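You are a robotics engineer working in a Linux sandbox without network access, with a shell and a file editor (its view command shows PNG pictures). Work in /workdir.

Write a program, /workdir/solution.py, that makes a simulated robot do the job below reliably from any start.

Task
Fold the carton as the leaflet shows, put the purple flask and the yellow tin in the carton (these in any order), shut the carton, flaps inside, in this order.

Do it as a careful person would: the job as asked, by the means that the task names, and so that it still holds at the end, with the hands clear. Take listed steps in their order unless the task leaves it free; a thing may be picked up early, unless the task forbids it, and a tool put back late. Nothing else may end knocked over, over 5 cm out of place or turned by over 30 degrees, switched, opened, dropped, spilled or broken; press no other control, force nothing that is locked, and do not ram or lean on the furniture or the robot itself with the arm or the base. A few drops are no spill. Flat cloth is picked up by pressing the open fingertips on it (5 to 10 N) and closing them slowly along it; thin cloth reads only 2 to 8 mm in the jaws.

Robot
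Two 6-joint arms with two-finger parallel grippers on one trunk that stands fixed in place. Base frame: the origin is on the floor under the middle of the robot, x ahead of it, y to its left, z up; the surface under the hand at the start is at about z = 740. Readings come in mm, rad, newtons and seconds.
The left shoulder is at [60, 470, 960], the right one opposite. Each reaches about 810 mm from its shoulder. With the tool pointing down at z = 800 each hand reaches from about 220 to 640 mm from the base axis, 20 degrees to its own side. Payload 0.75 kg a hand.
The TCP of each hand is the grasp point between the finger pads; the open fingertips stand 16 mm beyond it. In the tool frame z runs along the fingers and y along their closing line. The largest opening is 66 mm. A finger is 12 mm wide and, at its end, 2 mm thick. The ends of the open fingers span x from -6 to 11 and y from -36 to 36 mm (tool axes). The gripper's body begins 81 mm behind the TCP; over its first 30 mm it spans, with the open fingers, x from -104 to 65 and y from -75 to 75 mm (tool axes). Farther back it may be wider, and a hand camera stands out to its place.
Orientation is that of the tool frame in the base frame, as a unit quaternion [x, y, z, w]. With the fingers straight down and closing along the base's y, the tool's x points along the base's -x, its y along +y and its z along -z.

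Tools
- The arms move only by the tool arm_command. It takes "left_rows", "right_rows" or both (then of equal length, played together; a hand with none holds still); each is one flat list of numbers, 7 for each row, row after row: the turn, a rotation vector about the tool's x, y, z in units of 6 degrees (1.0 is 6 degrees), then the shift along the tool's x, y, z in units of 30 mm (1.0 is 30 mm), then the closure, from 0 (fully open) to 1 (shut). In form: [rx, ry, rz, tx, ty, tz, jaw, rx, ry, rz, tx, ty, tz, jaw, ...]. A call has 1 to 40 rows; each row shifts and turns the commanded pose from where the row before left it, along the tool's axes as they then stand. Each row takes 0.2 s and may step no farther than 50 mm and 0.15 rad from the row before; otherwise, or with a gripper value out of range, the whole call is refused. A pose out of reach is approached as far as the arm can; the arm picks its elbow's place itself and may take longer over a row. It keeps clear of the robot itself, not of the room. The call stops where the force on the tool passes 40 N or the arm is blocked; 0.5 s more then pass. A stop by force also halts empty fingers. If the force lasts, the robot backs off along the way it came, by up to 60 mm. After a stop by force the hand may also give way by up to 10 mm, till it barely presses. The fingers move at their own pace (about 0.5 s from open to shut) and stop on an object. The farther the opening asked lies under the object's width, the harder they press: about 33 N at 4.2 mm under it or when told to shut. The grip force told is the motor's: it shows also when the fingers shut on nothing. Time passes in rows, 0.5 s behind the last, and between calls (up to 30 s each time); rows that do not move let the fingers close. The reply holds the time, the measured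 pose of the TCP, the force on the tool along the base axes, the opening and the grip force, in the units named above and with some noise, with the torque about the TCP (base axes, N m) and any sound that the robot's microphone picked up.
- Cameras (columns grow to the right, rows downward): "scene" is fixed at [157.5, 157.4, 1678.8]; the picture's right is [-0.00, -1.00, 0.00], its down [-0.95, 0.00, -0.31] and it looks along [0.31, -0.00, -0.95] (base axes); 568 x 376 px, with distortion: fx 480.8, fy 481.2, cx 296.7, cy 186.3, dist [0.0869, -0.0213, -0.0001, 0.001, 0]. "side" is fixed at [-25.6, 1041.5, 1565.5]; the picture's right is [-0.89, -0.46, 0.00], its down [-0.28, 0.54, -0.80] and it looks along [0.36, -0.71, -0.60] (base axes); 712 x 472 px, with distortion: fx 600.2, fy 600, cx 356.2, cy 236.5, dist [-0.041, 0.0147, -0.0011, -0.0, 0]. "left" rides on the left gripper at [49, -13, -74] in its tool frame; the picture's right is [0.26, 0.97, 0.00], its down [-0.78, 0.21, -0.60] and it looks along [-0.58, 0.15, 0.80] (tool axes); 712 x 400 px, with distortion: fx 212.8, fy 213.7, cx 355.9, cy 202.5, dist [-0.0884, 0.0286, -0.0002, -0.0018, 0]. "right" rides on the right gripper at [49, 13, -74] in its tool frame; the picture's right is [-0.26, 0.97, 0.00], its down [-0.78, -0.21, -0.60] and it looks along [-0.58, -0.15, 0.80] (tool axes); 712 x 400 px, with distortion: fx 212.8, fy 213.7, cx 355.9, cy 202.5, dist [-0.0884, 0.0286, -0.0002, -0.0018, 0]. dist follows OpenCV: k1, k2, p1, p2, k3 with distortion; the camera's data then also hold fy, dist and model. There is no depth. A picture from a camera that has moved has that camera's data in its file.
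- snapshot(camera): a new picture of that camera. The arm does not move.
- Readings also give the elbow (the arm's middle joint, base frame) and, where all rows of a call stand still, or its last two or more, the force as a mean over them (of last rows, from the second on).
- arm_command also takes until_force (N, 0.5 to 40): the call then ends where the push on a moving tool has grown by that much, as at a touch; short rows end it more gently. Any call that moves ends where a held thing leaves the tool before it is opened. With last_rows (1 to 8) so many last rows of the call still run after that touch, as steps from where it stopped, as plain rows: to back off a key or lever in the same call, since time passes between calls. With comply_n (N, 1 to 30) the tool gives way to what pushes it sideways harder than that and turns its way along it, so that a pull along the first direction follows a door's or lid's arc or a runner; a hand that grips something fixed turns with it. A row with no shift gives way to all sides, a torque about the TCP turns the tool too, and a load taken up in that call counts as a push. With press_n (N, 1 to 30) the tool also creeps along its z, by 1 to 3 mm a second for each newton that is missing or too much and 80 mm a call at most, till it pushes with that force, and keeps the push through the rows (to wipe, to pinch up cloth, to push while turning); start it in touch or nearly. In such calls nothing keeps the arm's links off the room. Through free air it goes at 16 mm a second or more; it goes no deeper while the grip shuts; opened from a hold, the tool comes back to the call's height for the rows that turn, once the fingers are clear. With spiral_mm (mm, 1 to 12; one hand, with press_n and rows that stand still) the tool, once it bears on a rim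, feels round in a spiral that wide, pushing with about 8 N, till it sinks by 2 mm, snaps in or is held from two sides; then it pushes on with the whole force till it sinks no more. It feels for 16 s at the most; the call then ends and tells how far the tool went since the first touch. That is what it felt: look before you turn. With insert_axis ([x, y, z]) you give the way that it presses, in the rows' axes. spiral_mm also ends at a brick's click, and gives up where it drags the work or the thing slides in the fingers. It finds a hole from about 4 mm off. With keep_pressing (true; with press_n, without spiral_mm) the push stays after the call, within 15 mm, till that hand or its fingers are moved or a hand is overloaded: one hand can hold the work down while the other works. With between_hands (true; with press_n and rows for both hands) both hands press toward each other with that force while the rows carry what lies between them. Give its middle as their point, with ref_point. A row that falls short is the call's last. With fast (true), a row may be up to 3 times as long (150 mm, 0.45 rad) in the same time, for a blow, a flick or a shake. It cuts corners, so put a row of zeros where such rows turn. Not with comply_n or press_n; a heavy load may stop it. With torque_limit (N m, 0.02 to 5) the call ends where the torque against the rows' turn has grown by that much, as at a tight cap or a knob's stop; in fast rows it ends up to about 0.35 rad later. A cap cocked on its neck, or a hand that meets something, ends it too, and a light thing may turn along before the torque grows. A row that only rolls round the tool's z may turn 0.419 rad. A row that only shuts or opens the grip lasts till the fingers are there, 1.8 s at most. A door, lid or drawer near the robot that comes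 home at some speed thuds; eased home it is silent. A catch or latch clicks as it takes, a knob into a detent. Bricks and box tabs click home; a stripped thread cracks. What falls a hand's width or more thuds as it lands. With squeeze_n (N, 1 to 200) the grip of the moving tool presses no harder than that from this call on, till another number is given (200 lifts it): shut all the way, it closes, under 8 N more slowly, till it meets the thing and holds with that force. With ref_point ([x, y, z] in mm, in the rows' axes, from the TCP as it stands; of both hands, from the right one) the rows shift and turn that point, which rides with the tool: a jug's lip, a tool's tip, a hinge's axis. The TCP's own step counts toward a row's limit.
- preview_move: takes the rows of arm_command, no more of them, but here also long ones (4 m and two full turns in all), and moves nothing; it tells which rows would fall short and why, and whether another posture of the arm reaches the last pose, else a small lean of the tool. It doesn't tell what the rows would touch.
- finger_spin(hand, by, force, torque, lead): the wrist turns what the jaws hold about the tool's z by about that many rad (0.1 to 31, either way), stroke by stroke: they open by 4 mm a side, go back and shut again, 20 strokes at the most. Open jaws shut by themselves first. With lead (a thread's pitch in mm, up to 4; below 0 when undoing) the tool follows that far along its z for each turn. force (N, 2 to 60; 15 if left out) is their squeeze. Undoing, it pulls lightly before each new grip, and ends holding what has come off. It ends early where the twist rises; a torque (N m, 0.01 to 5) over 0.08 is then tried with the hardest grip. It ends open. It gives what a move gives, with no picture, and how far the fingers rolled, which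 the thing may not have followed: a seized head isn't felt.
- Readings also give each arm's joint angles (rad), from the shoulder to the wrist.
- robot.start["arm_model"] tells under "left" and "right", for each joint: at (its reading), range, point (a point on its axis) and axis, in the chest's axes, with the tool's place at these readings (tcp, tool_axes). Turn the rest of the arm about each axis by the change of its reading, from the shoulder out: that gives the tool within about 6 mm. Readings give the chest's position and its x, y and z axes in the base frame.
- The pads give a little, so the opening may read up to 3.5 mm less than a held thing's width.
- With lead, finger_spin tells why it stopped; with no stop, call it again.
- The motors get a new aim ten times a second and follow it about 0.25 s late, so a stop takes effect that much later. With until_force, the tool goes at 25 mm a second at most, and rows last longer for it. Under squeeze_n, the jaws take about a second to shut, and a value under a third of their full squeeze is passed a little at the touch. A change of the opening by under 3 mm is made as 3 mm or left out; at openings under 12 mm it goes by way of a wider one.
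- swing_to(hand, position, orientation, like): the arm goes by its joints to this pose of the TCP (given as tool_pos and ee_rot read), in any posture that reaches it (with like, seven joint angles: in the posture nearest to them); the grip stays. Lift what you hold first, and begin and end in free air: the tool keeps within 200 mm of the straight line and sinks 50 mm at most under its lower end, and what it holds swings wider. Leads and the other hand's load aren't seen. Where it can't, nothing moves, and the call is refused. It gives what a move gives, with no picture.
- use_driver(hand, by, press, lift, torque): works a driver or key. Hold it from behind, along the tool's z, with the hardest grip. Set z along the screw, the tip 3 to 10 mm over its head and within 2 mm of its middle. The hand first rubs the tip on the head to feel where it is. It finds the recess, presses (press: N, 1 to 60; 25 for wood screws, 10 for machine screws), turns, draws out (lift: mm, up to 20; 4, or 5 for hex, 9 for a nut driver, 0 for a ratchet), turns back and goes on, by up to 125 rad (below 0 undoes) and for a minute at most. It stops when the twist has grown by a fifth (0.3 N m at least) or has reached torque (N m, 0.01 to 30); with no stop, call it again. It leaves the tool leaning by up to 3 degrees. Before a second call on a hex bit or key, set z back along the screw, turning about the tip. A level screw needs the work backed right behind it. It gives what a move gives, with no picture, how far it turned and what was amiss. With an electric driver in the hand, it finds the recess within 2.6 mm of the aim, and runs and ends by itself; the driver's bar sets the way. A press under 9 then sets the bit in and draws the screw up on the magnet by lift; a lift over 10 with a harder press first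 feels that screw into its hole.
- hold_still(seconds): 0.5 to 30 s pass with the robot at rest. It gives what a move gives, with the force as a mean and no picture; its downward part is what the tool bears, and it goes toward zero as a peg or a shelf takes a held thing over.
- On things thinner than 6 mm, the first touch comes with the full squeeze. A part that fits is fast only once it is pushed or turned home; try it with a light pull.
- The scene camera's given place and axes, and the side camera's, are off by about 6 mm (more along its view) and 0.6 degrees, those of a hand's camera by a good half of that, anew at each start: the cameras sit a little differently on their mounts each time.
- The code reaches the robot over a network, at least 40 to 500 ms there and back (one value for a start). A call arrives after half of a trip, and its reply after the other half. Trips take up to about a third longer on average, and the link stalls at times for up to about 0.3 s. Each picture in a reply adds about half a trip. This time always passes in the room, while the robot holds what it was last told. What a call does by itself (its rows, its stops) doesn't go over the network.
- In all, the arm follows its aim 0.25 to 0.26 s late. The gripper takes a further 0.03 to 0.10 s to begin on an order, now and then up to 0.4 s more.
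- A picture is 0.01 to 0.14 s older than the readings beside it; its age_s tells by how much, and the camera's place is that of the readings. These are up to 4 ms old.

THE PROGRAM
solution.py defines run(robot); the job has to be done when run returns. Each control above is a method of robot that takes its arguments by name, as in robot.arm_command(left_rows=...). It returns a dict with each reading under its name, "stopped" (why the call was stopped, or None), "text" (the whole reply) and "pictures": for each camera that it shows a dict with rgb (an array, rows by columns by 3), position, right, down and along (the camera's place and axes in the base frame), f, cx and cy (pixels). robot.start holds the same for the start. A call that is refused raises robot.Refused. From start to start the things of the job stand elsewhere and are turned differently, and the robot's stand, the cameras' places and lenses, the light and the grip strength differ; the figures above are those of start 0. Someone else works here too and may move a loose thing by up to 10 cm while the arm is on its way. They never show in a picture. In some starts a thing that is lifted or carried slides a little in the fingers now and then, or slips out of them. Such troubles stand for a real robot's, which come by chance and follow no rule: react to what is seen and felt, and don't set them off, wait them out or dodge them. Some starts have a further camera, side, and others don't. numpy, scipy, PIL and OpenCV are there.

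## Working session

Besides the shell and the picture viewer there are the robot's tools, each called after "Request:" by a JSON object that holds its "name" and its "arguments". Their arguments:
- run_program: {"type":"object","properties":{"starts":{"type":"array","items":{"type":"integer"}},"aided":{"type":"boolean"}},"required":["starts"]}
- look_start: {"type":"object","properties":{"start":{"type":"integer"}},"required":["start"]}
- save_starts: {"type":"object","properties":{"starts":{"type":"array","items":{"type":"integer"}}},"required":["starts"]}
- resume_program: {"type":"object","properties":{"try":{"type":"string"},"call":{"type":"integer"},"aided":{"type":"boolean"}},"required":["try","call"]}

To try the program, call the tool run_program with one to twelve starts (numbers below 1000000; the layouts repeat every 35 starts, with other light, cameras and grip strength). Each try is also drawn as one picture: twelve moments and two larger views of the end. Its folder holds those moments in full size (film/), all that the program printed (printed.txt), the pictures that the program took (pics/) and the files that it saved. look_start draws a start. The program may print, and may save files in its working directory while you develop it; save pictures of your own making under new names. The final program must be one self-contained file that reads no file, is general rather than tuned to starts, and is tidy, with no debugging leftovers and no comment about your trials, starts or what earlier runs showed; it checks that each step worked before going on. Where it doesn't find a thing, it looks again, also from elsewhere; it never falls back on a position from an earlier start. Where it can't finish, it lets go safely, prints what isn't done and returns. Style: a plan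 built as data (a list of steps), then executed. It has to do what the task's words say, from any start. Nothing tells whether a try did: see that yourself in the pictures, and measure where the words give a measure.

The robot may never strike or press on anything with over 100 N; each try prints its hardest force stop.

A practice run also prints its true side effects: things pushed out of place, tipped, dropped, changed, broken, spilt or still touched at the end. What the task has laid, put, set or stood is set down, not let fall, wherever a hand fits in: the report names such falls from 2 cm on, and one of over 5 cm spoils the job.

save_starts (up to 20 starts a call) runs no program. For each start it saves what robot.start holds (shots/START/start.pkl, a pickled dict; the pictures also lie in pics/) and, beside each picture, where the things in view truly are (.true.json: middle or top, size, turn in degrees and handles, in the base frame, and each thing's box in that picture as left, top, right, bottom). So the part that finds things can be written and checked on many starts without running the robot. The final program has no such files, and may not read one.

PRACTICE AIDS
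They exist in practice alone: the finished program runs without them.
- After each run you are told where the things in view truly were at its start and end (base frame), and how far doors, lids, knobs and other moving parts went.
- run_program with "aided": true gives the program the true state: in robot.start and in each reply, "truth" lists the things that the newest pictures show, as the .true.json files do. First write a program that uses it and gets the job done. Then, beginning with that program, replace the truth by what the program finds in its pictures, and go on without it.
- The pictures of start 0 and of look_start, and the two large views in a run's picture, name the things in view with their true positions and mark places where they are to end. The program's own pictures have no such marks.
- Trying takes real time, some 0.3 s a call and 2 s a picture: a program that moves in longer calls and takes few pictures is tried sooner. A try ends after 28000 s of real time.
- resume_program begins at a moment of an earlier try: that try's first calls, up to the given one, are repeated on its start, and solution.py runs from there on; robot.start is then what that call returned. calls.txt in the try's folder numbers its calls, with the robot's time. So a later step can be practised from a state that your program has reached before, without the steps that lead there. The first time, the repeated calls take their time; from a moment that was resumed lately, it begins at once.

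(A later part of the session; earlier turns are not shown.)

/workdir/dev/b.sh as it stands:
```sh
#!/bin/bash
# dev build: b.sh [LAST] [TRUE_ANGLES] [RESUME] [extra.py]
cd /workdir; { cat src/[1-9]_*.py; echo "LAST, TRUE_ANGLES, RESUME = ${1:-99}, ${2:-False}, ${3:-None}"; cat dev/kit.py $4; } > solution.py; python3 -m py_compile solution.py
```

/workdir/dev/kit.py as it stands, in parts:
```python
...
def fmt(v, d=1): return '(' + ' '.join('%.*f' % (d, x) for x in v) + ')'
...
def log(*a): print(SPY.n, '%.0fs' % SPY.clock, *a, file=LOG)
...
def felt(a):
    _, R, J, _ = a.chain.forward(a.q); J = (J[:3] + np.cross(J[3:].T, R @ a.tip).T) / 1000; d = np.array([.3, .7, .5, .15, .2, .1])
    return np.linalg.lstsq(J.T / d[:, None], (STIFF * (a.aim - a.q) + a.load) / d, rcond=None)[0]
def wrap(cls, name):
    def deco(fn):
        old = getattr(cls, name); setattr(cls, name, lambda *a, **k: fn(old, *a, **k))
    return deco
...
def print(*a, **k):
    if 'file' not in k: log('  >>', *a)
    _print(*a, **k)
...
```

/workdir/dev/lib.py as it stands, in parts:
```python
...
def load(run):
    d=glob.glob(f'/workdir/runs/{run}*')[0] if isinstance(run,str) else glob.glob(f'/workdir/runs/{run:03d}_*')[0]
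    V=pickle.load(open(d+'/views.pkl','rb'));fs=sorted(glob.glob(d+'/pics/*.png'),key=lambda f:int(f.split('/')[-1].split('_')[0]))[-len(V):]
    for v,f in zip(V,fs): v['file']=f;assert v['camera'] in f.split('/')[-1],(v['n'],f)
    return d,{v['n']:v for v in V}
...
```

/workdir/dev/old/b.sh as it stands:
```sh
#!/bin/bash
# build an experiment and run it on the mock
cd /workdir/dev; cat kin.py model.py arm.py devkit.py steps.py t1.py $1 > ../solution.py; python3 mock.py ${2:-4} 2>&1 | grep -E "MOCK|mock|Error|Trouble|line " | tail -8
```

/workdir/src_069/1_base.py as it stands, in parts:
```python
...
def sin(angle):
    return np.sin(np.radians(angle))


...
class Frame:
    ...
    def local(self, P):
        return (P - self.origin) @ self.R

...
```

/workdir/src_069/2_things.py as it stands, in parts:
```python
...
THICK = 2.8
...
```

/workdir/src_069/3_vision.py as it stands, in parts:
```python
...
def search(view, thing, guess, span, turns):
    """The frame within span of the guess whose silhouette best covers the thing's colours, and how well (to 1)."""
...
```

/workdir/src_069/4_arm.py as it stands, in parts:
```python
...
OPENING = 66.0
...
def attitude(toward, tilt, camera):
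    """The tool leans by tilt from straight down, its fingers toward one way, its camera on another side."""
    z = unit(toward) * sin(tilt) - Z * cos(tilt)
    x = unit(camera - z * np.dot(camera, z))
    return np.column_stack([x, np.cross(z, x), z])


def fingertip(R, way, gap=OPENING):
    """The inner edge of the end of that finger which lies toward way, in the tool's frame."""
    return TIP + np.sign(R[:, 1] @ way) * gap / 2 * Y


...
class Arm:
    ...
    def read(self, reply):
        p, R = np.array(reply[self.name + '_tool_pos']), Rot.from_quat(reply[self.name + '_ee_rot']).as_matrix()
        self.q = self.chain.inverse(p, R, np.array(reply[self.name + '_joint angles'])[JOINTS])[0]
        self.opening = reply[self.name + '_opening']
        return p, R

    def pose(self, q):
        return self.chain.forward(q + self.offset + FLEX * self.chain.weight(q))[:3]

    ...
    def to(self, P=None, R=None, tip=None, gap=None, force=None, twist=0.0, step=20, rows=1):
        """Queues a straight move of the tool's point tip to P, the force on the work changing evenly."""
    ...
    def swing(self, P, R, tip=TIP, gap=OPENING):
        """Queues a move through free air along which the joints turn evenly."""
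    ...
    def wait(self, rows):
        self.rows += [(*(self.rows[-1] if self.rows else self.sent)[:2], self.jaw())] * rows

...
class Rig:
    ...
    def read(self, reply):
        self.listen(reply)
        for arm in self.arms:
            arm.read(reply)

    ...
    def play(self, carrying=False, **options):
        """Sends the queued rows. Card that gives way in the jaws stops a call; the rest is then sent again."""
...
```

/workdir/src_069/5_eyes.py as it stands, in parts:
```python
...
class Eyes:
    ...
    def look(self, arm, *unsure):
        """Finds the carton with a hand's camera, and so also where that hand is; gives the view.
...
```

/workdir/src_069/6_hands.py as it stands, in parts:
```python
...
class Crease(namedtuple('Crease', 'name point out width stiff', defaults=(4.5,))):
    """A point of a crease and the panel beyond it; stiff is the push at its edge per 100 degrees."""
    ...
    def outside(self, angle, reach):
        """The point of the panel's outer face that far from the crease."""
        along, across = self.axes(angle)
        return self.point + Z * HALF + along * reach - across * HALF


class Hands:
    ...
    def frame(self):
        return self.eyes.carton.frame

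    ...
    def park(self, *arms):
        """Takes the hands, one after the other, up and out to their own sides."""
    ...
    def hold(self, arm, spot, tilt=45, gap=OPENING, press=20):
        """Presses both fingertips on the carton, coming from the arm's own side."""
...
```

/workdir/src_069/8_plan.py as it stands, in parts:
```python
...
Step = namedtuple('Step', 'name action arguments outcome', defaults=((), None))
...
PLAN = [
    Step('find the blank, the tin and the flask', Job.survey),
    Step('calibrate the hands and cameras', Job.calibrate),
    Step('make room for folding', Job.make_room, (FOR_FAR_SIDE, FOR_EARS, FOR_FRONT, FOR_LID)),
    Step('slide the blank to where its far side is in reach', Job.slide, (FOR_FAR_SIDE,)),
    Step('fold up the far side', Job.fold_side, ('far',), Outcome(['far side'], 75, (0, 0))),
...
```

```bash
cd /workdir; for k in 14 ; do echo "=== $k"; awk '/STEP 15 /,/STEP 16 /' runs/069_start$k/log.txt | cut -c1-150 | head -120; done
```

```text
=== 14
241 775s STEP 15 fold the lid's wings
242 781s   r(-4 128 47) e(-4 -2 -3) F(1 -0 1) o29.8/30   
243 781s   look right (356.8 -18.2 -0.3) err(-3.2 -4.2 -0.3) 89/0 tw(-0.2 -0.4 -0.9)
244 789s   l(110 194 26) e(-2 -1 1) F(0 1 1) o65.5/66 r(-2 129 2) e(-2 -1 -0) F(1 3 -21) o29.5/30   
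245 789s   look left (356.8 -16.9 -0.1) err(-2.2 -1.9 -0.1) 83/0 tw(-0.8 0.6 -2.2)
246 793s   l(106 196 -1) e(-1 1 -1) F(-4 0 -16) o64.5/63   
247 794s   l(105 197 -1) e(-2 2 -1) F(-4 0 -16) o60.8/60   
248 796s   l(104 197 -1) e(-3 2 -1) F(-4 0 -15) o58.0/56   
249 797s   l(104 197 -1) e(-3 2 -1) F(-1 -1 -18) o58.0/53   
250 802s   l(46 200 2) e(-2 5 -1) F(-6 -2 -20) o52.0/48  carton=359,-15,742,2,0 fwing=29 
251 805s   l(109 197 19) e(-3 2 -0) F(4 -2 -3) o66.0/66  fwing=11 
252 807s   l(112 194 25) e(-0 -1 0) F(-0 0 0) o66.0/66   
253 807s   look left (355.9 -16.5 1.3) err(-3.1 -1.5 -0.7) 83/0 tw(-0.8 0.6 -2.0)
254 814s   l(53 196 8) e(-5 1 -2) F(-0 -0 -6) o66.0/66 r(-1 128 2) e(-5 -0 -0) F(6 3 -21) o30.2/30  carton=363,-13,742,4,0 fwing=167 
255 820s   held fwing=172
256 824s   l(86 196 71) e(0 1 1) F(2 -2 -3) o66.0/66 r(-1 128 2) e(-6 -1 -1) F(4 5 -22) o30.2/30  fwing=100 
257 829s   l(-113 195 25) e(-1 -0 0) F(1 0 -0) o66.0/66   
258 829s   look left (356.9 -16.4 2.1) err(-6.1 -2.4 -1.9) 59/0 tw(-0.2 -0.5 0.2)
259 833s   l(-109 196 0) e(-2 1 0) F(6 -1 -20) o63.8/63   
260 834s   l(-109 196 0) e(-3 1 0) F(5 -1 -19) o60.8/60   
261 835s   l(-109 196 0) e(-2 1 0) F(5 -0 -19) o57.2/56   
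262 837s   l(-105 196 1) e(1 1 1) F(3 -2 -22) o54.0/53   
263 838s   l(-105 196 2) e(1 1 2) F(2 -2 -22) o53.8/50  nwing=3 
264 843s   l(-51 195 3) e(1 0 0) F(4 1 -16) o44.2/44  nwing=0 
265 846s   l(-113 196 21) e(-1 1 2) F(1 -2 -5) o65.5/66   
266 848s   l(-113 196 26) e(-1 1 1) F(1 -1 -1) o65.8/66   
267 848s   look left (357.5 -16.6 2.2) err(-5.5 -2.6 -1.8) 56/0 tw(0.1 -0.4 0.3)
268 852s   l(-109 197 0) e(-3 2 0) F(5 -1 -19) o64.0/63   
269 853s   l(-109 197 0) e(-3 2 0) F(5 -1 -19) o60.8/60   
270 854s   l(-109 197 0) e(-3 2 0) F(5 -1 -18) o57.5/56   
271 855s   l(-106 197 1) e(1 2 1) F(2 -1 -16) o54.0/53   
272 857s   l(-106 197 2) e(1 2 2) F(2 -2 -20) o53.8/50  nwing=3 
273 862s   l(-52 196 4) e(1 1 1) F(4 1 -16) o42.8/44  nwing=0 
274 865s   l(-113 196 21) e(-2 1 2) F(2 -2 -4) o65.5/66   
275 867s   l(-113 195 26) e(-1 0 1) F(1 -1 -2) o66.0/66   
276 867s   look left (357.9 -16.4 2.3) err(-5.1 -2.4 -1.7) 55/0 tw(0.1 -0.4 0.3)
277 871s   l(-110 197 0) e(-3 2 0) F(6 -1 -20) o64.0/63   
278 872s   l(-110 197 0) e(-3 2 0) F(6 -1 -20) o61.0/60   
279 873s   l(-110 197 1) e(-3 2 1) F(5 -1 -19) o58.0/56   
280 874s   l(-106 197 1) e(1 2 1) F(2 -1 -17) o53.8/53   
281 876s   l(-106 197 2) e(1 2 2) F(1 -1 -18) o53.5/50  nwing=3 
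282 881s   l(-53 197 4) e(-0 2 1) F(4 0 -15) o42.2/44  nwing=0 
283 884s   l(-113 196 21) e(-1 1 2) F(1 -2 -4) o65.5/66   
284 886s   l(-113 196 26) e(-0 1 1) F(-0 -1 -0) o65.8/66   
285 886s   look left (358.3 -16.6 2.3) err(-4.7 -2.6 -1.7) 56/0 tw(0.2 -0.3 0.2)
285 886s   >> Trouble with "fold the lid's wings": the edge of the near wing does not come up
288 890s   l(-113 196 26) e(0 -0 -0) F(-0 1 1) o65.8/66 r(-1 127 3) e(-0 0 1) F(1 1 -1) o40.8/40   
291 901s   look scene (360.3 -17.6 3.2) err(-1.7 -3.6 -0.8) 544/1 tw(0.0 0.0 0.0)
291 901s   spot scene carton (360.3 -17.6 3.2) err(-1.7 -3.6 -0.8)
292 905s   l(1 190 135) e(1 -0 0) F(-1 0 0) o65.8/66   
293 905s   look left (361.0 -19.3 3.0) err(-1.0 -5.3 -1.0) 84/0 tw(0.4 -0.5 1.2)
293 905s   measure far wing 100.5 true 100
293 905s   measure near wing 39.0 true 1
294 913s   r(-2 129 48) e(-2 -1 -2) F(2 3 -0) o29.8/30   
295 913s   look right (361.0 -19.3 3.0) err(-1.0 -5.3 -1.0) None
295 913s   >> Trouble with "fold the lid's wings": the right camera does not show the carton
298 917s   r(-1 130 50) e(0 0 1) F(-1 -2 1) o40.8/40   
300 922s   look scene (360.2 -17.6 3.2) err(-1.8 -3.6 -0.8) 531/1 tw(0.0 0.0 0.0)
300 922s   spot scene carton (360.2 -17.6 3.2) err(-1.8 -3.6 -0.8)
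301 925s   l(1 190 133) e(1 -0 -2) F(-2 1 2) o65.8/66   
302 925s   look left (360.9 -19.4 3.1) err(-1.1 -5.4 -0.9) 86/0 tw(0.4 -0.5 1.3)
302 925s   measure far wing 100.5 true 100
302 925s   measure near wing 39.0 true 1
303 934s   r(-2 129 48) e(-2 -1 -2) F(0 -0 1) o29.8/30   
304 934s   look right (360.9 -19.4 3.1) err(-1.1 -5.4 -0.9) None
305 943s   l(-113 196 24) e(-1 1 -1) F(0 0 2) o65.8/66 r(-2 129 3) e(-2 -1 1) F(1 1 -21) o29.8/30  carton=361,-17,742,4,0 
306 943s   look left (358.2 -18.6 3.0) err(-2.8 -1.6 -1.0) 46/4 tw(0.5 0.1 -0.3)
307 950s   l(-57 199 4) e(-0 4 -3) F(-0 -0 -1) o65.8/66 r(1 128 3) e(-2 -2 1) F(-2 2 -21) o29.8/30   
308 956s   held 
309 960s   l(-85 195 69) e(-1 -0 -1) F(-0 2 4) o65.8/66 r(0 127 4) e(-2 -2 1) F(2 4 -22) o29.8/30   
311 975s   l(-0 191 134) e(-0 1 -1) F(-0 0 2) o65.8/66   
312 975s   look left (359.2 -21.7 2.9) err(-1.8 -4.7 -1.1) 84/0 tw(0.4 -0.3 1.3)
312 975s   measure far wing 100.5 true 100
312 975s   measure near wing 40.5 true 1
312 975s   >> Trouble with "fold the lid's wings": the near wing rests at 40 degrees
315 979s   l(-1 193 136) e(0 -0 0) F(-0 0 -0) o65.8/66   
317 982s   look scene (358.9 -20.7 3.2) err(-2.1 -3.7 -0.8) 517/1 tw(0.0 0.0 0.0)
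317 982s   spot scene carton (358.9 -20.7 3.2) err(-2.1 -3.7 -0.8)
318 986s   l(2 187 136) e(2 -3 1) F(-1 1 -2) o65.8/66   
319 986s   look left (359.1 -21.6 3.1) err(-1.9 -4.6 -0.9) 84/0 tw(0.3 -0.4 0.8)
319 986s   measure far wing 100.5 true 100
319 986s   measure near wing 43.5 true 1
320 994s   r(-1 127 47) e(-1 -3 -3) F(2 4 -1) o29.8/30   
321 994s   look right (359.1 -21.6 3.1) err(-1.9 -4.6 -0.9) None
322 1003s   l(-112 194 24) e(1 -1 -1) F(-1 2 4) o65.8/66 r(0 130 3) e(0 -0 1) F(-1 -1 -19) o29.8/30   
323 1003s   look left (356.3 -19.8 2.8) err(-3.7 -2.8 -0.2) 44/4 tw(0.5 0.1 -0.5)
324 1010s   l(-57 198 4) e(0 3 -3) F(-1 1 0) o65.8/66 r(2 127 3) e(-0 -1 1) F(-3 1 -20) o29.8/30   
325 1016s   held carton=359,-18,742,4,0
326 1020s   l(-84 195 70) e(-0 -0 0) F(1 -1 -2) o65.8/66 r(1 127 4) e(-1 -1 1) F(1 3 -21) o29.8/30   
328 1036s   l(0 188 136) e(0 -2 1) F(0 0 -2) o65.8/66   
329 1036s   look left (357.6 -22.0 2.8) err(-2.4 -4.0 -0.2) 85/0 tw(0.3 -0.4 1.1)
329 1036s   measure far wing 100.5 true 100
329 1036s   measure near wing 42.0 true 1
329 1036s   >> Trouble with "fold the lid's wings": the near wing rests at 42 degrees
329 1036s   >> FAILED 15 fold the lid's wings
331 1039s   >> END carton=360,-18,742,3,0 pflask=557,236,753,168,0 ytin=585,15,753,10,0 fbear=89 fwing=100 nbear=88 fside=88 nside=88 front=89 ffear=9
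```

```bash
cd /workdir; cat > dev/prises.py <<'E'
import sys,re,glob
for run in sys.argv[1:]:
  for d in sorted(glob.glob(f'runs/{run}*'), key=lambda s:int(s.split('start')[1])):
    try: L=open(d+'/log.txt').read().split('\n')
    except: continue
    step=None; out={}
    for i,l in enumerate(L):
        m=re.search(r'STEP (\d+)',l)
        if m: step=int(m[1])
        if step in (4,6,10,15,16) and re.search(r'o[\d.]+/63',l):
            j=i
            seq=[]
            while True:
                m=re.search(r'[lr]\((\S+) (\S+) (\S+)\) e\(.*?\) F\(.*?\) o([\d.]+)/(\d+)',L[j])
                if not m or m[5]=='66': break
                seq.append(m); j+=1
            if len(seq)<2: continue
            x=float(seq[0][1]); name={4:'fs',6:'ns',10:'top',16:'flap'}.get(step) or ('fw' if x>0 else 'nw')
            ok=float(seq[-1][4])>int(seq[-1][5])+1.5
            out.setdefault(name,[]).append(f"{'+' if ok else '-'}k{len(seq)-1}:{float(seq[-2][4])-float(seq[-1][4]):.0f}")
    print(d[5:], '  '.join(f"{k} {' '.join(v)}" for k,v in out.items()))
E
python3 dev/prises.py 069 059; cat tmp/fine.py
```

```text
069_start1 fs +k4:6  ns -k6:10 +k6:4  top +k5:6  fw -k4:12 -k5:12 +k4:6  nw -k5:12 -k5:12 -k6:11 -k5:12 +k4:2  flap +k5:5
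069_start2 fs +k4:5  ns +k6:3  top +k4:5  fw -k4:10 +k4:2  nw -k5:9 -k4:12 +k5:3  flap +k5:2
069_start5 fs +k4:2  ns +k5:2  top +k5:4  fw +k4:2  nw +k4:2  flap +k5:3
069_start6 fs +k5:2  ns +k6:2  top +k5:8  fw -k4:12 +k3:8  nw +k5:9 +k6:9 -k5:9 -k5:10 +k5:9 -k5:10 +k5:3  flap +k4:3
069_start7 fs -k4:9 +k4:6  ns +k5:3  top -k5:14 +k5:7  fw -k4:9 -k4:12 -k4:12 -k4:9 +k5:6  nw -k5:12 -k5:10 -k5:12 -k4:12 -k5:11 -k4:12
069_start8 fs +k4:3  ns +k5:2  top +k4:8  fw -k4:10 +k4:3  nw +k1:3  flap +k5:3
069_start9 fs +k4:2  ns +k5:3  top +k4:5  fw +k4:2  nw -k1:11 +k4:3  flap +k5:3
069_start10 fs +k4:2  ns +k5:3  top +k5:8  fw +k4:2  nw -k5:10 -k5:10 -k5:12 -k4:9 +k5:3  flap +k5:4
069_start11 fs +k4:2  ns +k4:3  top +k1:2 +k4:8  fw +k4:5  nw -k5:12 +k5:4  flap +k5:4
069_start12 fs +k4:3  ns +k5:2  top +k5:5  fw +k4:2  nw +k4:2  flap +k6:4
069_start13 fs -k4:11 +k5:8  ns +k5:2  top +k6:8  fw -k4:9 -k4:10 -k4:10 -k4:10 -k4:10 -k4:9 -k4:12 +k5:6
069_start14 fs +k4:6  ns +k5:2  top +k5:6  fw +k4:6  nw -k5:10 -k5:11 -k5:11
059_start0 fs +k4:4  ns +k6:3  top +k4:5  fw +k4:2  nw +k5:3  flap +k5:2
059_start1 fs +k4:6  ns +k6:6  top +k5:8
059_start2 fs +k4:3  ns +k5:2  top +k4:7
059_start3 fs +k4:2  ns +k4:2  top +k4:8  fw +k4:3  nw +k4:2  flap +k5:3
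059_start4 fs +k4:2  ns +k6:2  top +k5:4  fw +k4:2  nw +k4:2  flap +k5:2
059_start5 fs +k4:2  ns +k6:5  top +k5:6
059_start6 fs +k4:2  ns +k5:3  top +k5:8
059_start9 fs +k5:2  ns -k5:12 +k5:3  top +k4:4
@wrap(Hands, 'turn_ear')
def _(old, job, arm, *a):
    to = Arm.to
    def fine(self, *b, **k): to(self, *b, **k); job.rig.play()
    Arm.to = fine
    try: old(job, arm, *a)
    finally: Arm.to = to
```

```bash
cd /workdir; python3 - <<'E'
import pickle
st=pickle.load(open('runs/069_start13/state15.pkl','rb'))
for k in ('far wing','carton','lid'): print(st['truth'][k])
E
grep -H "STEP 15" runs/069_start*/log.txt; awk '/STEP 15 /,/STEP 16 /' runs/069_start13/log.txt | cut -c1-150 | head -32; grep -h calibrated runs/069_start{1,5,7,12,13,14}/log.txt; sed -n 222,226p runs/069_start13/calls.txt | cut -c1-300
```

```text
{'name': 'carton right lid wing', 'centre': [448.0, 144.0, 742.0], 'handles': [[456.0, 152.0, 742.0]], 'moves': 'turns', 'axis': [0.0, -1.0, 0.0], 'pivot': [434.0, 142.0, 742.0], 'now': 0.2, 'shut_open': [90.0, 0.0], 'n': 203}
{'name': 'carton', 'centre': [356.0, -39.0, 742.0], 'size': [163.0, 148.0, 3.0], 'yaw': 0.0, 'tilt': 0, 'foot_top_z': [740.0, 743.0], 'n': 210}
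{'name': 'carton lid', 'centre': [357.0, 142.0, 742.0], 'moves': 'turns', 'axis': [1.0, 0.0, 0.0], 'pivot': [357.0, 73.0, 742.0], 'now': -0.1, 'shut_open': [90.0, 0.0], 'n': 208}
runs/069_start1/log.txt:233 816s STEP 15 fold the lid's wings
runs/069_start10/log.txt:213 693s STEP 15 fold the lid's wings
runs/069_start11/log.txt:235 711s STEP 15 fold the lid's wings
runs/069_start12/log.txt:203 648s STEP 15 fold the lid's wings
runs/069_start13/log.txt:210 666s STEP 15 fold the lid's wings
runs/069_start14/log.txt:241 775s STEP 15 fold the lid's wings
runs/069_start2/log.txt:215 733s STEP 15 fold the lid's wings
runs/069_start5/log.txt:217 709s STEP 15 fold the lid's wings
runs/069_start6/log.txt:219 680s STEP 15 fold the lid's wings
runs/069_start7/log.txt:215 695s STEP 15 fold the lid's wings
runs/069_start8/log.txt:217 745s STEP 15 fold the lid's wings
runs/069_start9/log.txt:206 650s STEP 15 fold the lid's wings
210 666s STEP 15 fold the lid's wings
211 672s   r(-1 129 48) e(-1 -1 -2) F(-1 -1 3) o29.9/30   
212 672s   look right (357.9 -35.1 0.2) err(1.9 3.9 0.2) 100/1 tw(-0.2 -0.8 -1.8)
213 681s   l(111 194 25) e(-2 -1 -0) F(-0 1 2) o66.0/66 r(-0 129 3) e(-0 -1 0) F(-1 -1 -19) o29.9/30  carton=355,-41,742,0,0 
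214 681s   look left (357.9 -36.5 0.3) err(2.9 4.5 0.3) 85/0 tw(-0.5 0.8 -1.8)
215 685s   l(105 197 -1) e(-2 2 -1) F(-5 0 -15) o64.2/63   
216 687s   l(104 198 -1) e(-3 3 -1) F(-4 -0 -15) o60.8/60   
217 688s   l(103 198 -1) e(-4 3 -1) F(-3 -1 -17) o57.2/56   
218 690s   l(103 198 -0) e(-4 3 -0) F(0 -3 -20) o56.7/53   
219 695s   l(46 198 2) e(-4 3 -0) F(-2 -3 -23) o47.8/47   
220 698s   l(110 195 18) e(-2 -0 -0) F(-1 1 1) o65.5/66   
221 700s   l(113 195 24) e(0 0 -1) F(-1 1 2) o65.5/66   
222 700s   look left (357.5 -36.7 1.3) err(2.5 4.3 0.3) 86/0 tw(-0.6 0.6 -1.8)
223 704s   l(106 196 -1) e(-1 1 -1) F(-5 0 -16) o64.2/63   
224 706s   l(105 197 -1) e(-1 2 -1) F(-4 0 -16) o60.8/60   
225 707s   l(105 197 -1) e(-1 2 -1) F(-4 0 -16) o58.2/56   
226 708s   l(105 197 -0) e(-1 2 -0) F(-1 -2 -19) o58.0/53  fwing=2 
227 714s   l(46 197 2) e(-3 2 -1) F(-4 -1 -21) o47.8/48   
228 716s   l(109 196 17) e(-3 1 -2) F(3 -2 -2) o66.0/66   
229 718s   l(113 195 24) e(1 0 -1) F(-1 0 1) o66.0/66   
230 718s   look left (357.5 -36.9 1.9) err(2.5 4.1 0.9) 85/0 tw(-0.7 0.5 -1.8)
231 723s   l(106 196 -1) e(-0 1 -1) F(-6 2 -14) o64.2/63  carton=355,-41,742,2,0 
232 724s   l(106 197 -1) e(-1 2 -1) F(-5 1 -15) o61.1/60   
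233 726s   l(105 197 -0) e(-1 2 -0) F(-6 1 -14) o58.0/56   
234 727s   l(105 197 0) e(-1 2 0) F(-2 -1 -18) o58.0/53   
235 732s   l(47 198 2) e(-2 3 -1) F(-5 -1 -19) o48.4/48   
236 735s   l(109 195 17) e(-3 -0 -2) F(0 1 1) o65.8/66   
237 737s   l(113 195 24) e(1 0 -1) F(-2 1 3) o65.8/66   
238 737s   look left (357.6 -36.8 2.4) err(1.6 4.2 0.4) 85/0 tw(-0.7 0.5 -1.9)
238 737s   >> Trouble with "fold the lid's wings": the edge of the far wing does not come up
241 741s   l(115 194 25) e(0 -0 1) F(1 -1 -2) o65.8/66 r(0 131 3) e(-0 1 0) F(-0 -0 0) o40.0/40   
244 752s   look scene (357.0 -37.8 2.4) err(2.0 3.2 0.4) 384/1 tw(0.0 0.0 0.0)
51 117s   calibrated (317.0 8.0 -32.8) (316.0 5.0 -34.0) (-1.1 0.2 -0.0 0.7 1.2 -1.5)(2.4 3.8 1.9) (0.4 -0.1 -0.0 2.3 -2.6 -0.8)(-2.2 1.9 -2.6)
52 106s   calibrated (322.9 -7.9 -12.5) (318.0 -2.0 -12.0) (-0.1 0.5 -0.8 1.7 -1.7 -1.2)(-2.4 0.2 3.0) (-0.3 0.0 0.3 -1.0 -0.6 1.0)(2.4 -2.1 -2.2)
52 110s   calibrated (347.1 -0.4 17.5) (346.0 3.0 18.0) (0.4 0.7 -0.6 -1.1 -0.3 1.9)(-2.9 -1.4 3.0) (-0.2 0.2 -0.2 -0.2 0.8 -2.6)(-7.9 -1.0 6.8)
52 101s   calibrated (347.0 -22.6 12.7) (345.0 -22.0 12.0) (0.5 0.6 -0.6 -2.2 0.2 2.0)(0.2 -0.4 -2.5) (1.9 0.2 -0.2 -3.9 -2.0 0.3)(0.5 2.5 -3.4)
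52 112s   calibrated (301.2 -45.3 6.4) (298.0 -48.0 6.0) (0.5 0.1 0.0 -2.7 -0.1 -2.3)(2.5 3.1 -3.2) (-0.4 -0.2 -0.1 3.5 -2.4 -5.3)(-1.2 -0.8 -5.8)
51 97s   calibrated (372.1 114.3 23.3) (372.0 118.0 24.0) (1.3 -0.0 0.2 -2.1 -1.5 1.4)(-1.6 1.0 -4.0) (-0.5 0.4 -0.6 0.6 1.5 -5.2)(-1.9 -1.2 -0.3)
222 700.2 s snapshot
223 704.3 s arm_command
224 705.6 s arm_command
225 707.0 s arm_command
226 708.4 s arm_command
```

```bash
cd /workdir; cat > tmp/pr_base.py <<'E'

def tell(job, arm, c, label=''):
    f = job.frame; p, R, _ = arm.pose(arm.q); out = f.R @ c.out
    o, i = (f.local(p + R @ fingertip(R, w, arm.opening)) for w in (out, -out))
    roll = math.degrees(math.asin(R[:, 2] @ out)); t = SPY.truth[c.name]
    log('   #', label, 'outer %.1f z%.1f y%.1f' % ((o - c.point) @ c.out - c.width, o[2], o[1]), 'pin z%.1f' % i[2], 'roll %.1f' % roll, 'o%.1f/%.1f' % (arm.opening, min(arm.gap, arm.clench)), 'g%.1f' % LASTREPLY[0][arm.name + '_grasp_force'],
        'F' + fmt([felt(arm) @ out, felt(arm)[2]], 0), 'W%.1f' % t['now'] + '?' * (t['n'] != SPY.n), 'lid%.1f' % SPY.truth['lid']['now'], 'yaw%.0f' % SPY.truth['carton']['yaw'])
LASTREPLY = [None]
@wrap(Rig, 'read')
def _(old, rig, reply): LASTREPLY[0] = reply; return old(rig, reply)
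def quiet_play(rig, **k):
    global STEP
    s, STEP = STEP, 1
    try: rig.play(**k)
    finally: STEP = s
E
cat > tmp/pr1.py <<'E'
exec(open('/workdir/tmp/pr_base.py').read())
def prise(self, arm, c, camera, peak):
    f, out = self.frame, self.frame.R @ c.out
    edge = f(c.outside(0, c.width))
    def go(label='', **k): quiet_play(self.rig, **k); tell(self, arm, c, label)
    def hand(roll, gap, way):
        R = f.R @ attitude(c.out, roll, camera)
        return R, fingertip(R, way, gap), gap
    arm.to(edge + 5 * out + 8 * Z, *hand(-5, OPENING, out))
    arm.to(edge + 5 * out, step=4)
    arm.to(force=-4 * Z); go('down')
    arm.to(edge, force=-4 * Z - 4 * out, step=2); go('in')
    arm.to(force=-18 * Z - 4 * out); go('press')
    for k in range(1, 9):
        arm.to(edge, *hand(-5 + .8 * k, OPENING - 3.2 * k, out))
        arm.wait(2)
        go('k%d' % k, squeeze_n=11)
        gripped = arm.opening > arm.gap + 2.5
        if gripped: break
    if gripped:
        pin, lead = c.outside(0, c.width - arm.opening) + Z * THICK, .8 * k - 2.8
        arm.clench = arm.opening - 10
        for angle in (0, 3, 6, 9, 12):
            v = c.outside(angle, c.width) - pin
            roll = math.degrees(math.atan2(v[2], v @ c.out)) + .4 * (angle == 0) + lead
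            arm.to(f(pin), *hand(roll, np.linalg.norm(v), -out), force=-20 * Z - 8 * out, rows=2 if angle == 0 else 1); go('a%d' % angle)
    arm.clench = OPENING
    arm.to(gap=min(arm.opening + 3, OPENING), force=-6 * Z, rows=4)
    arm.to(gap=OPENING, rows=4)
    arm.to(edge + 5 * out + (4 + c.width * sin(peak)) * Z, force=[0, 0, 0], tip=hand(0, OPENING, out)[1])
    quiet_play(self.rig)
    arm.to(edge + 6 * out + 25 * Z, *hand(-5, OPENING, out))
    arm.wait(2)
    go('off', squeeze_n=200)
def test(self):
    arm = self.left; camera = -Y
    self.park(arm)
    self.hold(self.right, (0, 130), gap=30)
    for name, s in (('far wing', 1), ('near wing', -1)):
        c = Crease(name, np.array([77 * s, 195, 0]), s * X, 29.5)
        R = self.frame.R @ attitude(c.out, -5, camera)
        arm.swing(self.frame(c.outside(0, c.width + 6) + 100 * Z), R, fingertip(R, self.frame.R @ c.out))
        arm.to(self.frame(c.outside(0, c.width + 6) + 25 * Z))
        arm.wait(2)
        for _ in range(2):
            self.eyes.look(arm)
            prise(self, arm, c, camera, 12)
        arm.to(self.frame(100 * s, 270, 80))
    self.park(arm)
PLAN[15] = Step('test', test)
E
dev/b.sh 15 False "('069',15)" tmp/pr1.py
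```

```text
(no output)
```

Request:
{"name": "resume_program", "arguments": {"try": "069_start13", "call": 210, "aided": true}}

```text
start 13: the program ran to its end; ended at 786 s after 69 calls; force stops 0; side effects: none; picture: runs/070_start13/film.png
truly, at the start (base frame, mm): carton middle [298.0, -48.0, 741.0], turned 6.0 degrees; purple flask middle [490.0, 155.0, 753.0], turned 147.0 degrees; carton inside top [298.0, -46.0, 743.0], turned 6.0 degrees; yellow tin middle [498.0, -147.0, 753.0], turned -19.0 degrees; carton inner wall middle [312.0, -185.0, 741.0], turned to 0.0 degrees (shut 90.0, open 0.0); carton wall top middle [310.0, -163.0, 741.0], turned to 0.0 degrees (shut 90.0, open 0.0); carton front wall middle [307.0, -141.0, 741.0], turned to -0.0 degrees (shut 90.0, open 0.0); carton right front ear middle [407.0, -132.0, 741.0], turned to 0.0 degrees (shut 90.0, open 0.0); carton back wall middle [289.0, 45.0, 741.0], turned to -0.0 degrees (shut 90.0, open 0.0); carton lid middle [280.0, 132.0, 741.0], turned to 0.0 degrees (shut 90.0, open 0.0); battery cell middle [351.0, -372.0, 752.0], turned -90.0 degrees; carton left back ear middle [189.0, 34.0, 741.0], turned to 0.0 degrees (shut 90.0, open 0.0); carton right back ear middle [388.0, 54.0, 741.0], turned to 0.0 degrees (shut 90.0, open 0.0); carton left lid wing middle [189.0, 126.0, 741.0], turned to 0.0 degrees (shut 90.0, open 0.0); carton right lid wing middle [370.0, 144.0, 741.0], turned to 0.0 degrees (shut 90.0, open 0.0); carton left front ear middle [208.0, -152.0, 741.0], turned to 0.0 degrees (shut 90.0, open 0.0)
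truly, at the end (base frame, mm): carton middle [356.0, -41.0, 742.0], turned 1.0 degrees; purple flask middle [540.0, 156.0, 753.0], turned 179.0 degrees; carton inside top [356.0, -40.0, 743.0], turned 1.0 degrees; yellow tin middle [529.0, -230.0, 753.0], turned -19.0 degrees; orange roller middle [322.0, -440.0, 755.0], turned -180.0 degrees; orange roller middle [376.0, -440.0, 755.0], turned 0.0 degrees; orange roller middle [434.0, -440.0, 755.0], turned -180.0 degrees; battery cell middle [351.0, -372.0, 752.0], turned -90.0 degrees; brass pinion middle [225.0, -510.0, 750.0], turned 90.0 degrees; blue gear middle [225.0, -445.0, 750.0], turned 90.0 degrees; parts board middle [405.0, -400.0, 743.0], turned -90.0 degrees; turntable base middle [389.0, -595.0, 764.0], turned -90.0 degrees; purple t-shirt middle [384.0, 609.0, 758.0], its own corners (two of the hem, then the upper outer ends) [[167.0, 724.0, 742.0], [217.0, 427.0, 742.0], [482.0, 364.0, 743.0], [499.0, 753.0, 748.0]], the middle of its top edge [551.0, 617.0, 747.0], 34% lying open; large gear middle [225.0, -365.0, 752.0], turned 90.0 degrees; orange roller middle [490.0, -440.0, 755.0], turned -180.0 degrees; battery cell middle [461.0, -372.0, 752.0], turned -90.0 degrees
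truly, parts that move: carton inner wall turns from 90 (shut) to 0 (open) degrees: 0 at the start, 0 to 108.4 on the way, 98.2 at the end; carton wall top turns from 90 (shut) to 0 (open) degrees: 0 at the start, -0.1 to 106.1 on the way, 80.5 at the end; carton front wall turns from 90 (shut) to 0 (open) degrees: -0 at the start, -0.2 to 90.6 on the way, 89.3 at the end; carton right front ear turns from 90 (shut) to 0 (open) degrees: 0 at the start, -19.2 to 144.6 on the way, 89.5 at the end; carton back wall turns from 90 (shut) to 0 (open) degrees: -0 at the start, -0.5 to 0.2 on the way, -0.2 at the end; carton lid turns from 90 (shut) to 0 (open) degrees: 0 at the start, -0.2 to 0.3 on the way, 0.3 at the end; carton left back ear turns from 90 (shut) to 0 (open) degrees: 0 at the start, -13.2 to 152.5 on the way, 88.3 at the end; carton right back ear turns from 90 (shut) to 0 (open) degrees: 0 at the start, -19.1 to 155.5 on the way, 90.7 at the end
ok to 16
END carton=356,-41,742,1,0 pflask=540,156,753,179,0 ytin=529,-230,753,-19,0 inner=98 top=80 front=89 ffear=90 nbear=88 fbear=91 nfear=90 fside=88 nside=88
```

Request:
{"name": "resume_program", "arguments": {"try": "069_start7", "call": 215, "aided": true}}

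```text
start 7: the program ran to its end; ended at 813 s after 67 calls; force stops 0; side effects: none; picture: runs/071_start7/film.png
truly, at the start (base frame, mm): carton middle [346.0, 3.0, 741.0], turned 18.0 degrees; purple flask middle [525.0, -210.0, 753.0], turned 163.0 degrees; carton inside top [346.0, 5.0, 743.0], turned 18.0 degrees; yellow tin middle [518.0, -86.0, 753.0], turned 51.0 degrees; battery cell middle [460.0, -372.0, 752.0], turned -90.0 degrees; battery cell middle [350.0, -372.0, 752.0], turned -90.0 degrees; carton back wall middle [318.0, 92.0, 741.0], turned to -0.0 degrees (shut 90.0, open 0.0); parts board middle [405.0, -400.0, 743.0], turned -90.0 degrees; carton right back ear middle [414.0, 122.0, 741.0], turned to 0.0 degrees (shut 90.0, open 0.0); carton right side middle [442.0, 34.0, 741.0], turned to 0.0 degrees (shut 90.0, open 0.0); orange roller middle [434.0, -440.0, 755.0], turned 180.0 degrees; orange roller middle [376.0, -440.0, 755.0], turned 0.0 degrees; carton lid middle [291.0, 176.0, 741.0], turned to 0.0 degrees (shut 90.0, open 0.0); carton left back ear middle [223.0, 61.0, 741.0], turned to 0.0 degrees (shut 90.0, open 0.0); orange roller middle [490.0, -440.0, 755.0], turned 180.0 degrees; carton left side middle [250.0, -28.0, 741.0], turned to 0.0 degrees (shut 90.0, open 0.0)
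truly, at the end (base frame, mm): carton middle [364.0, -40.0, 742.0], turned 3.0 degrees; purple flask middle [525.0, -210.0, 753.0], turned 163.0 degrees; carton inside top [364.0, -38.0, 743.0], turned 3.0 degrees; yellow tin middle [536.0, -94.0, 753.0], turned 51.0 degrees; orange roller middle [322.0, -440.0, 755.0], turned 180.0 degrees; orange roller middle [376.0, -440.0, 755.0], turned 0.0 degrees; orange roller middle [434.0, -440.0, 755.0], turned 180.0 degrees; battery cell middle [350.0, -372.0, 752.0], turned -90.0 degrees; parts board middle [405.0, -400.0, 743.0], turned -90.0 degrees; blue gear middle [225.0, -445.0, 750.0], turned 90.0 degrees; brass pinion middle [225.0, -510.0, 750.0], turned 90.0 degrees; turntable base middle [389.0, -595.0, 764.0], turned -90.0 degrees; purple t-shirt middle [384.0, 609.0, 758.0], its own corners (two of the hem, then the upper outer ends) [[167.0, 723.0, 742.0], [217.0, 427.0, 742.0], [482.0, 364.0, 743.0], [499.0, 753.0, 748.0]], the middle of its top edge [551.0, 617.0, 747.0], 34% lying open; orange roller middle [490.0, -440.0, 755.0], turned 180.0 degrees; battery cell middle [460.0, -372.0, 752.0], turned -90.0 degrees; large gear middle [225.0, -365.0, 752.0], turned 90.0 degrees
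truly, parts that move: carton back wall turns from 90 (shut) to 0 (open) degrees: -0 at the start, -0.4 to 0.6 on the way, -0.2 at the end; carton right back ear turns from 90 (shut) to 0 (open) degrees: 0 at the start, -18.2 to 155.8 on the way, 88.7 at the end; carton right side turns from 90 (shut) to 0 (open) degrees: 0 at the start, 0 to 142.5 on the way, 88.2 at the end; carton lid turns from 90 (shut) to 0 (open) degrees: 0 at the start, -0.2 to 0.3 on the way, 0.2 at the end; carton left back ear turns from 90 (shut) to 0 (open) degrees: 0 at the start, -15.2 to 151.8 on the way, 89.9 at the end; carton left side turns from 90 (shut) to 0 (open) degrees: 0 at the start, 0 to 141.5 on the way, 88.2 at the end; carton right lid wing turns from 90 (shut) to 0 (open) degrees: 0 at the start, 0 to 12.1 on the way, 0.4 at the end; carton left lid wing turns from 90 (shut) to 0 (open) degrees: 0 at the start, 0 to 12.5 on the way, 0.6 at the end
ok to 16
END carton=364,-40,742,3,0 pflask=525,-210,753,163,0 ytin=536,-94,753,51,0 fbear=89 fside=88 nbear=90 nside=88 front=89 ffear=90 top=82 inner=97 nfear=90
```

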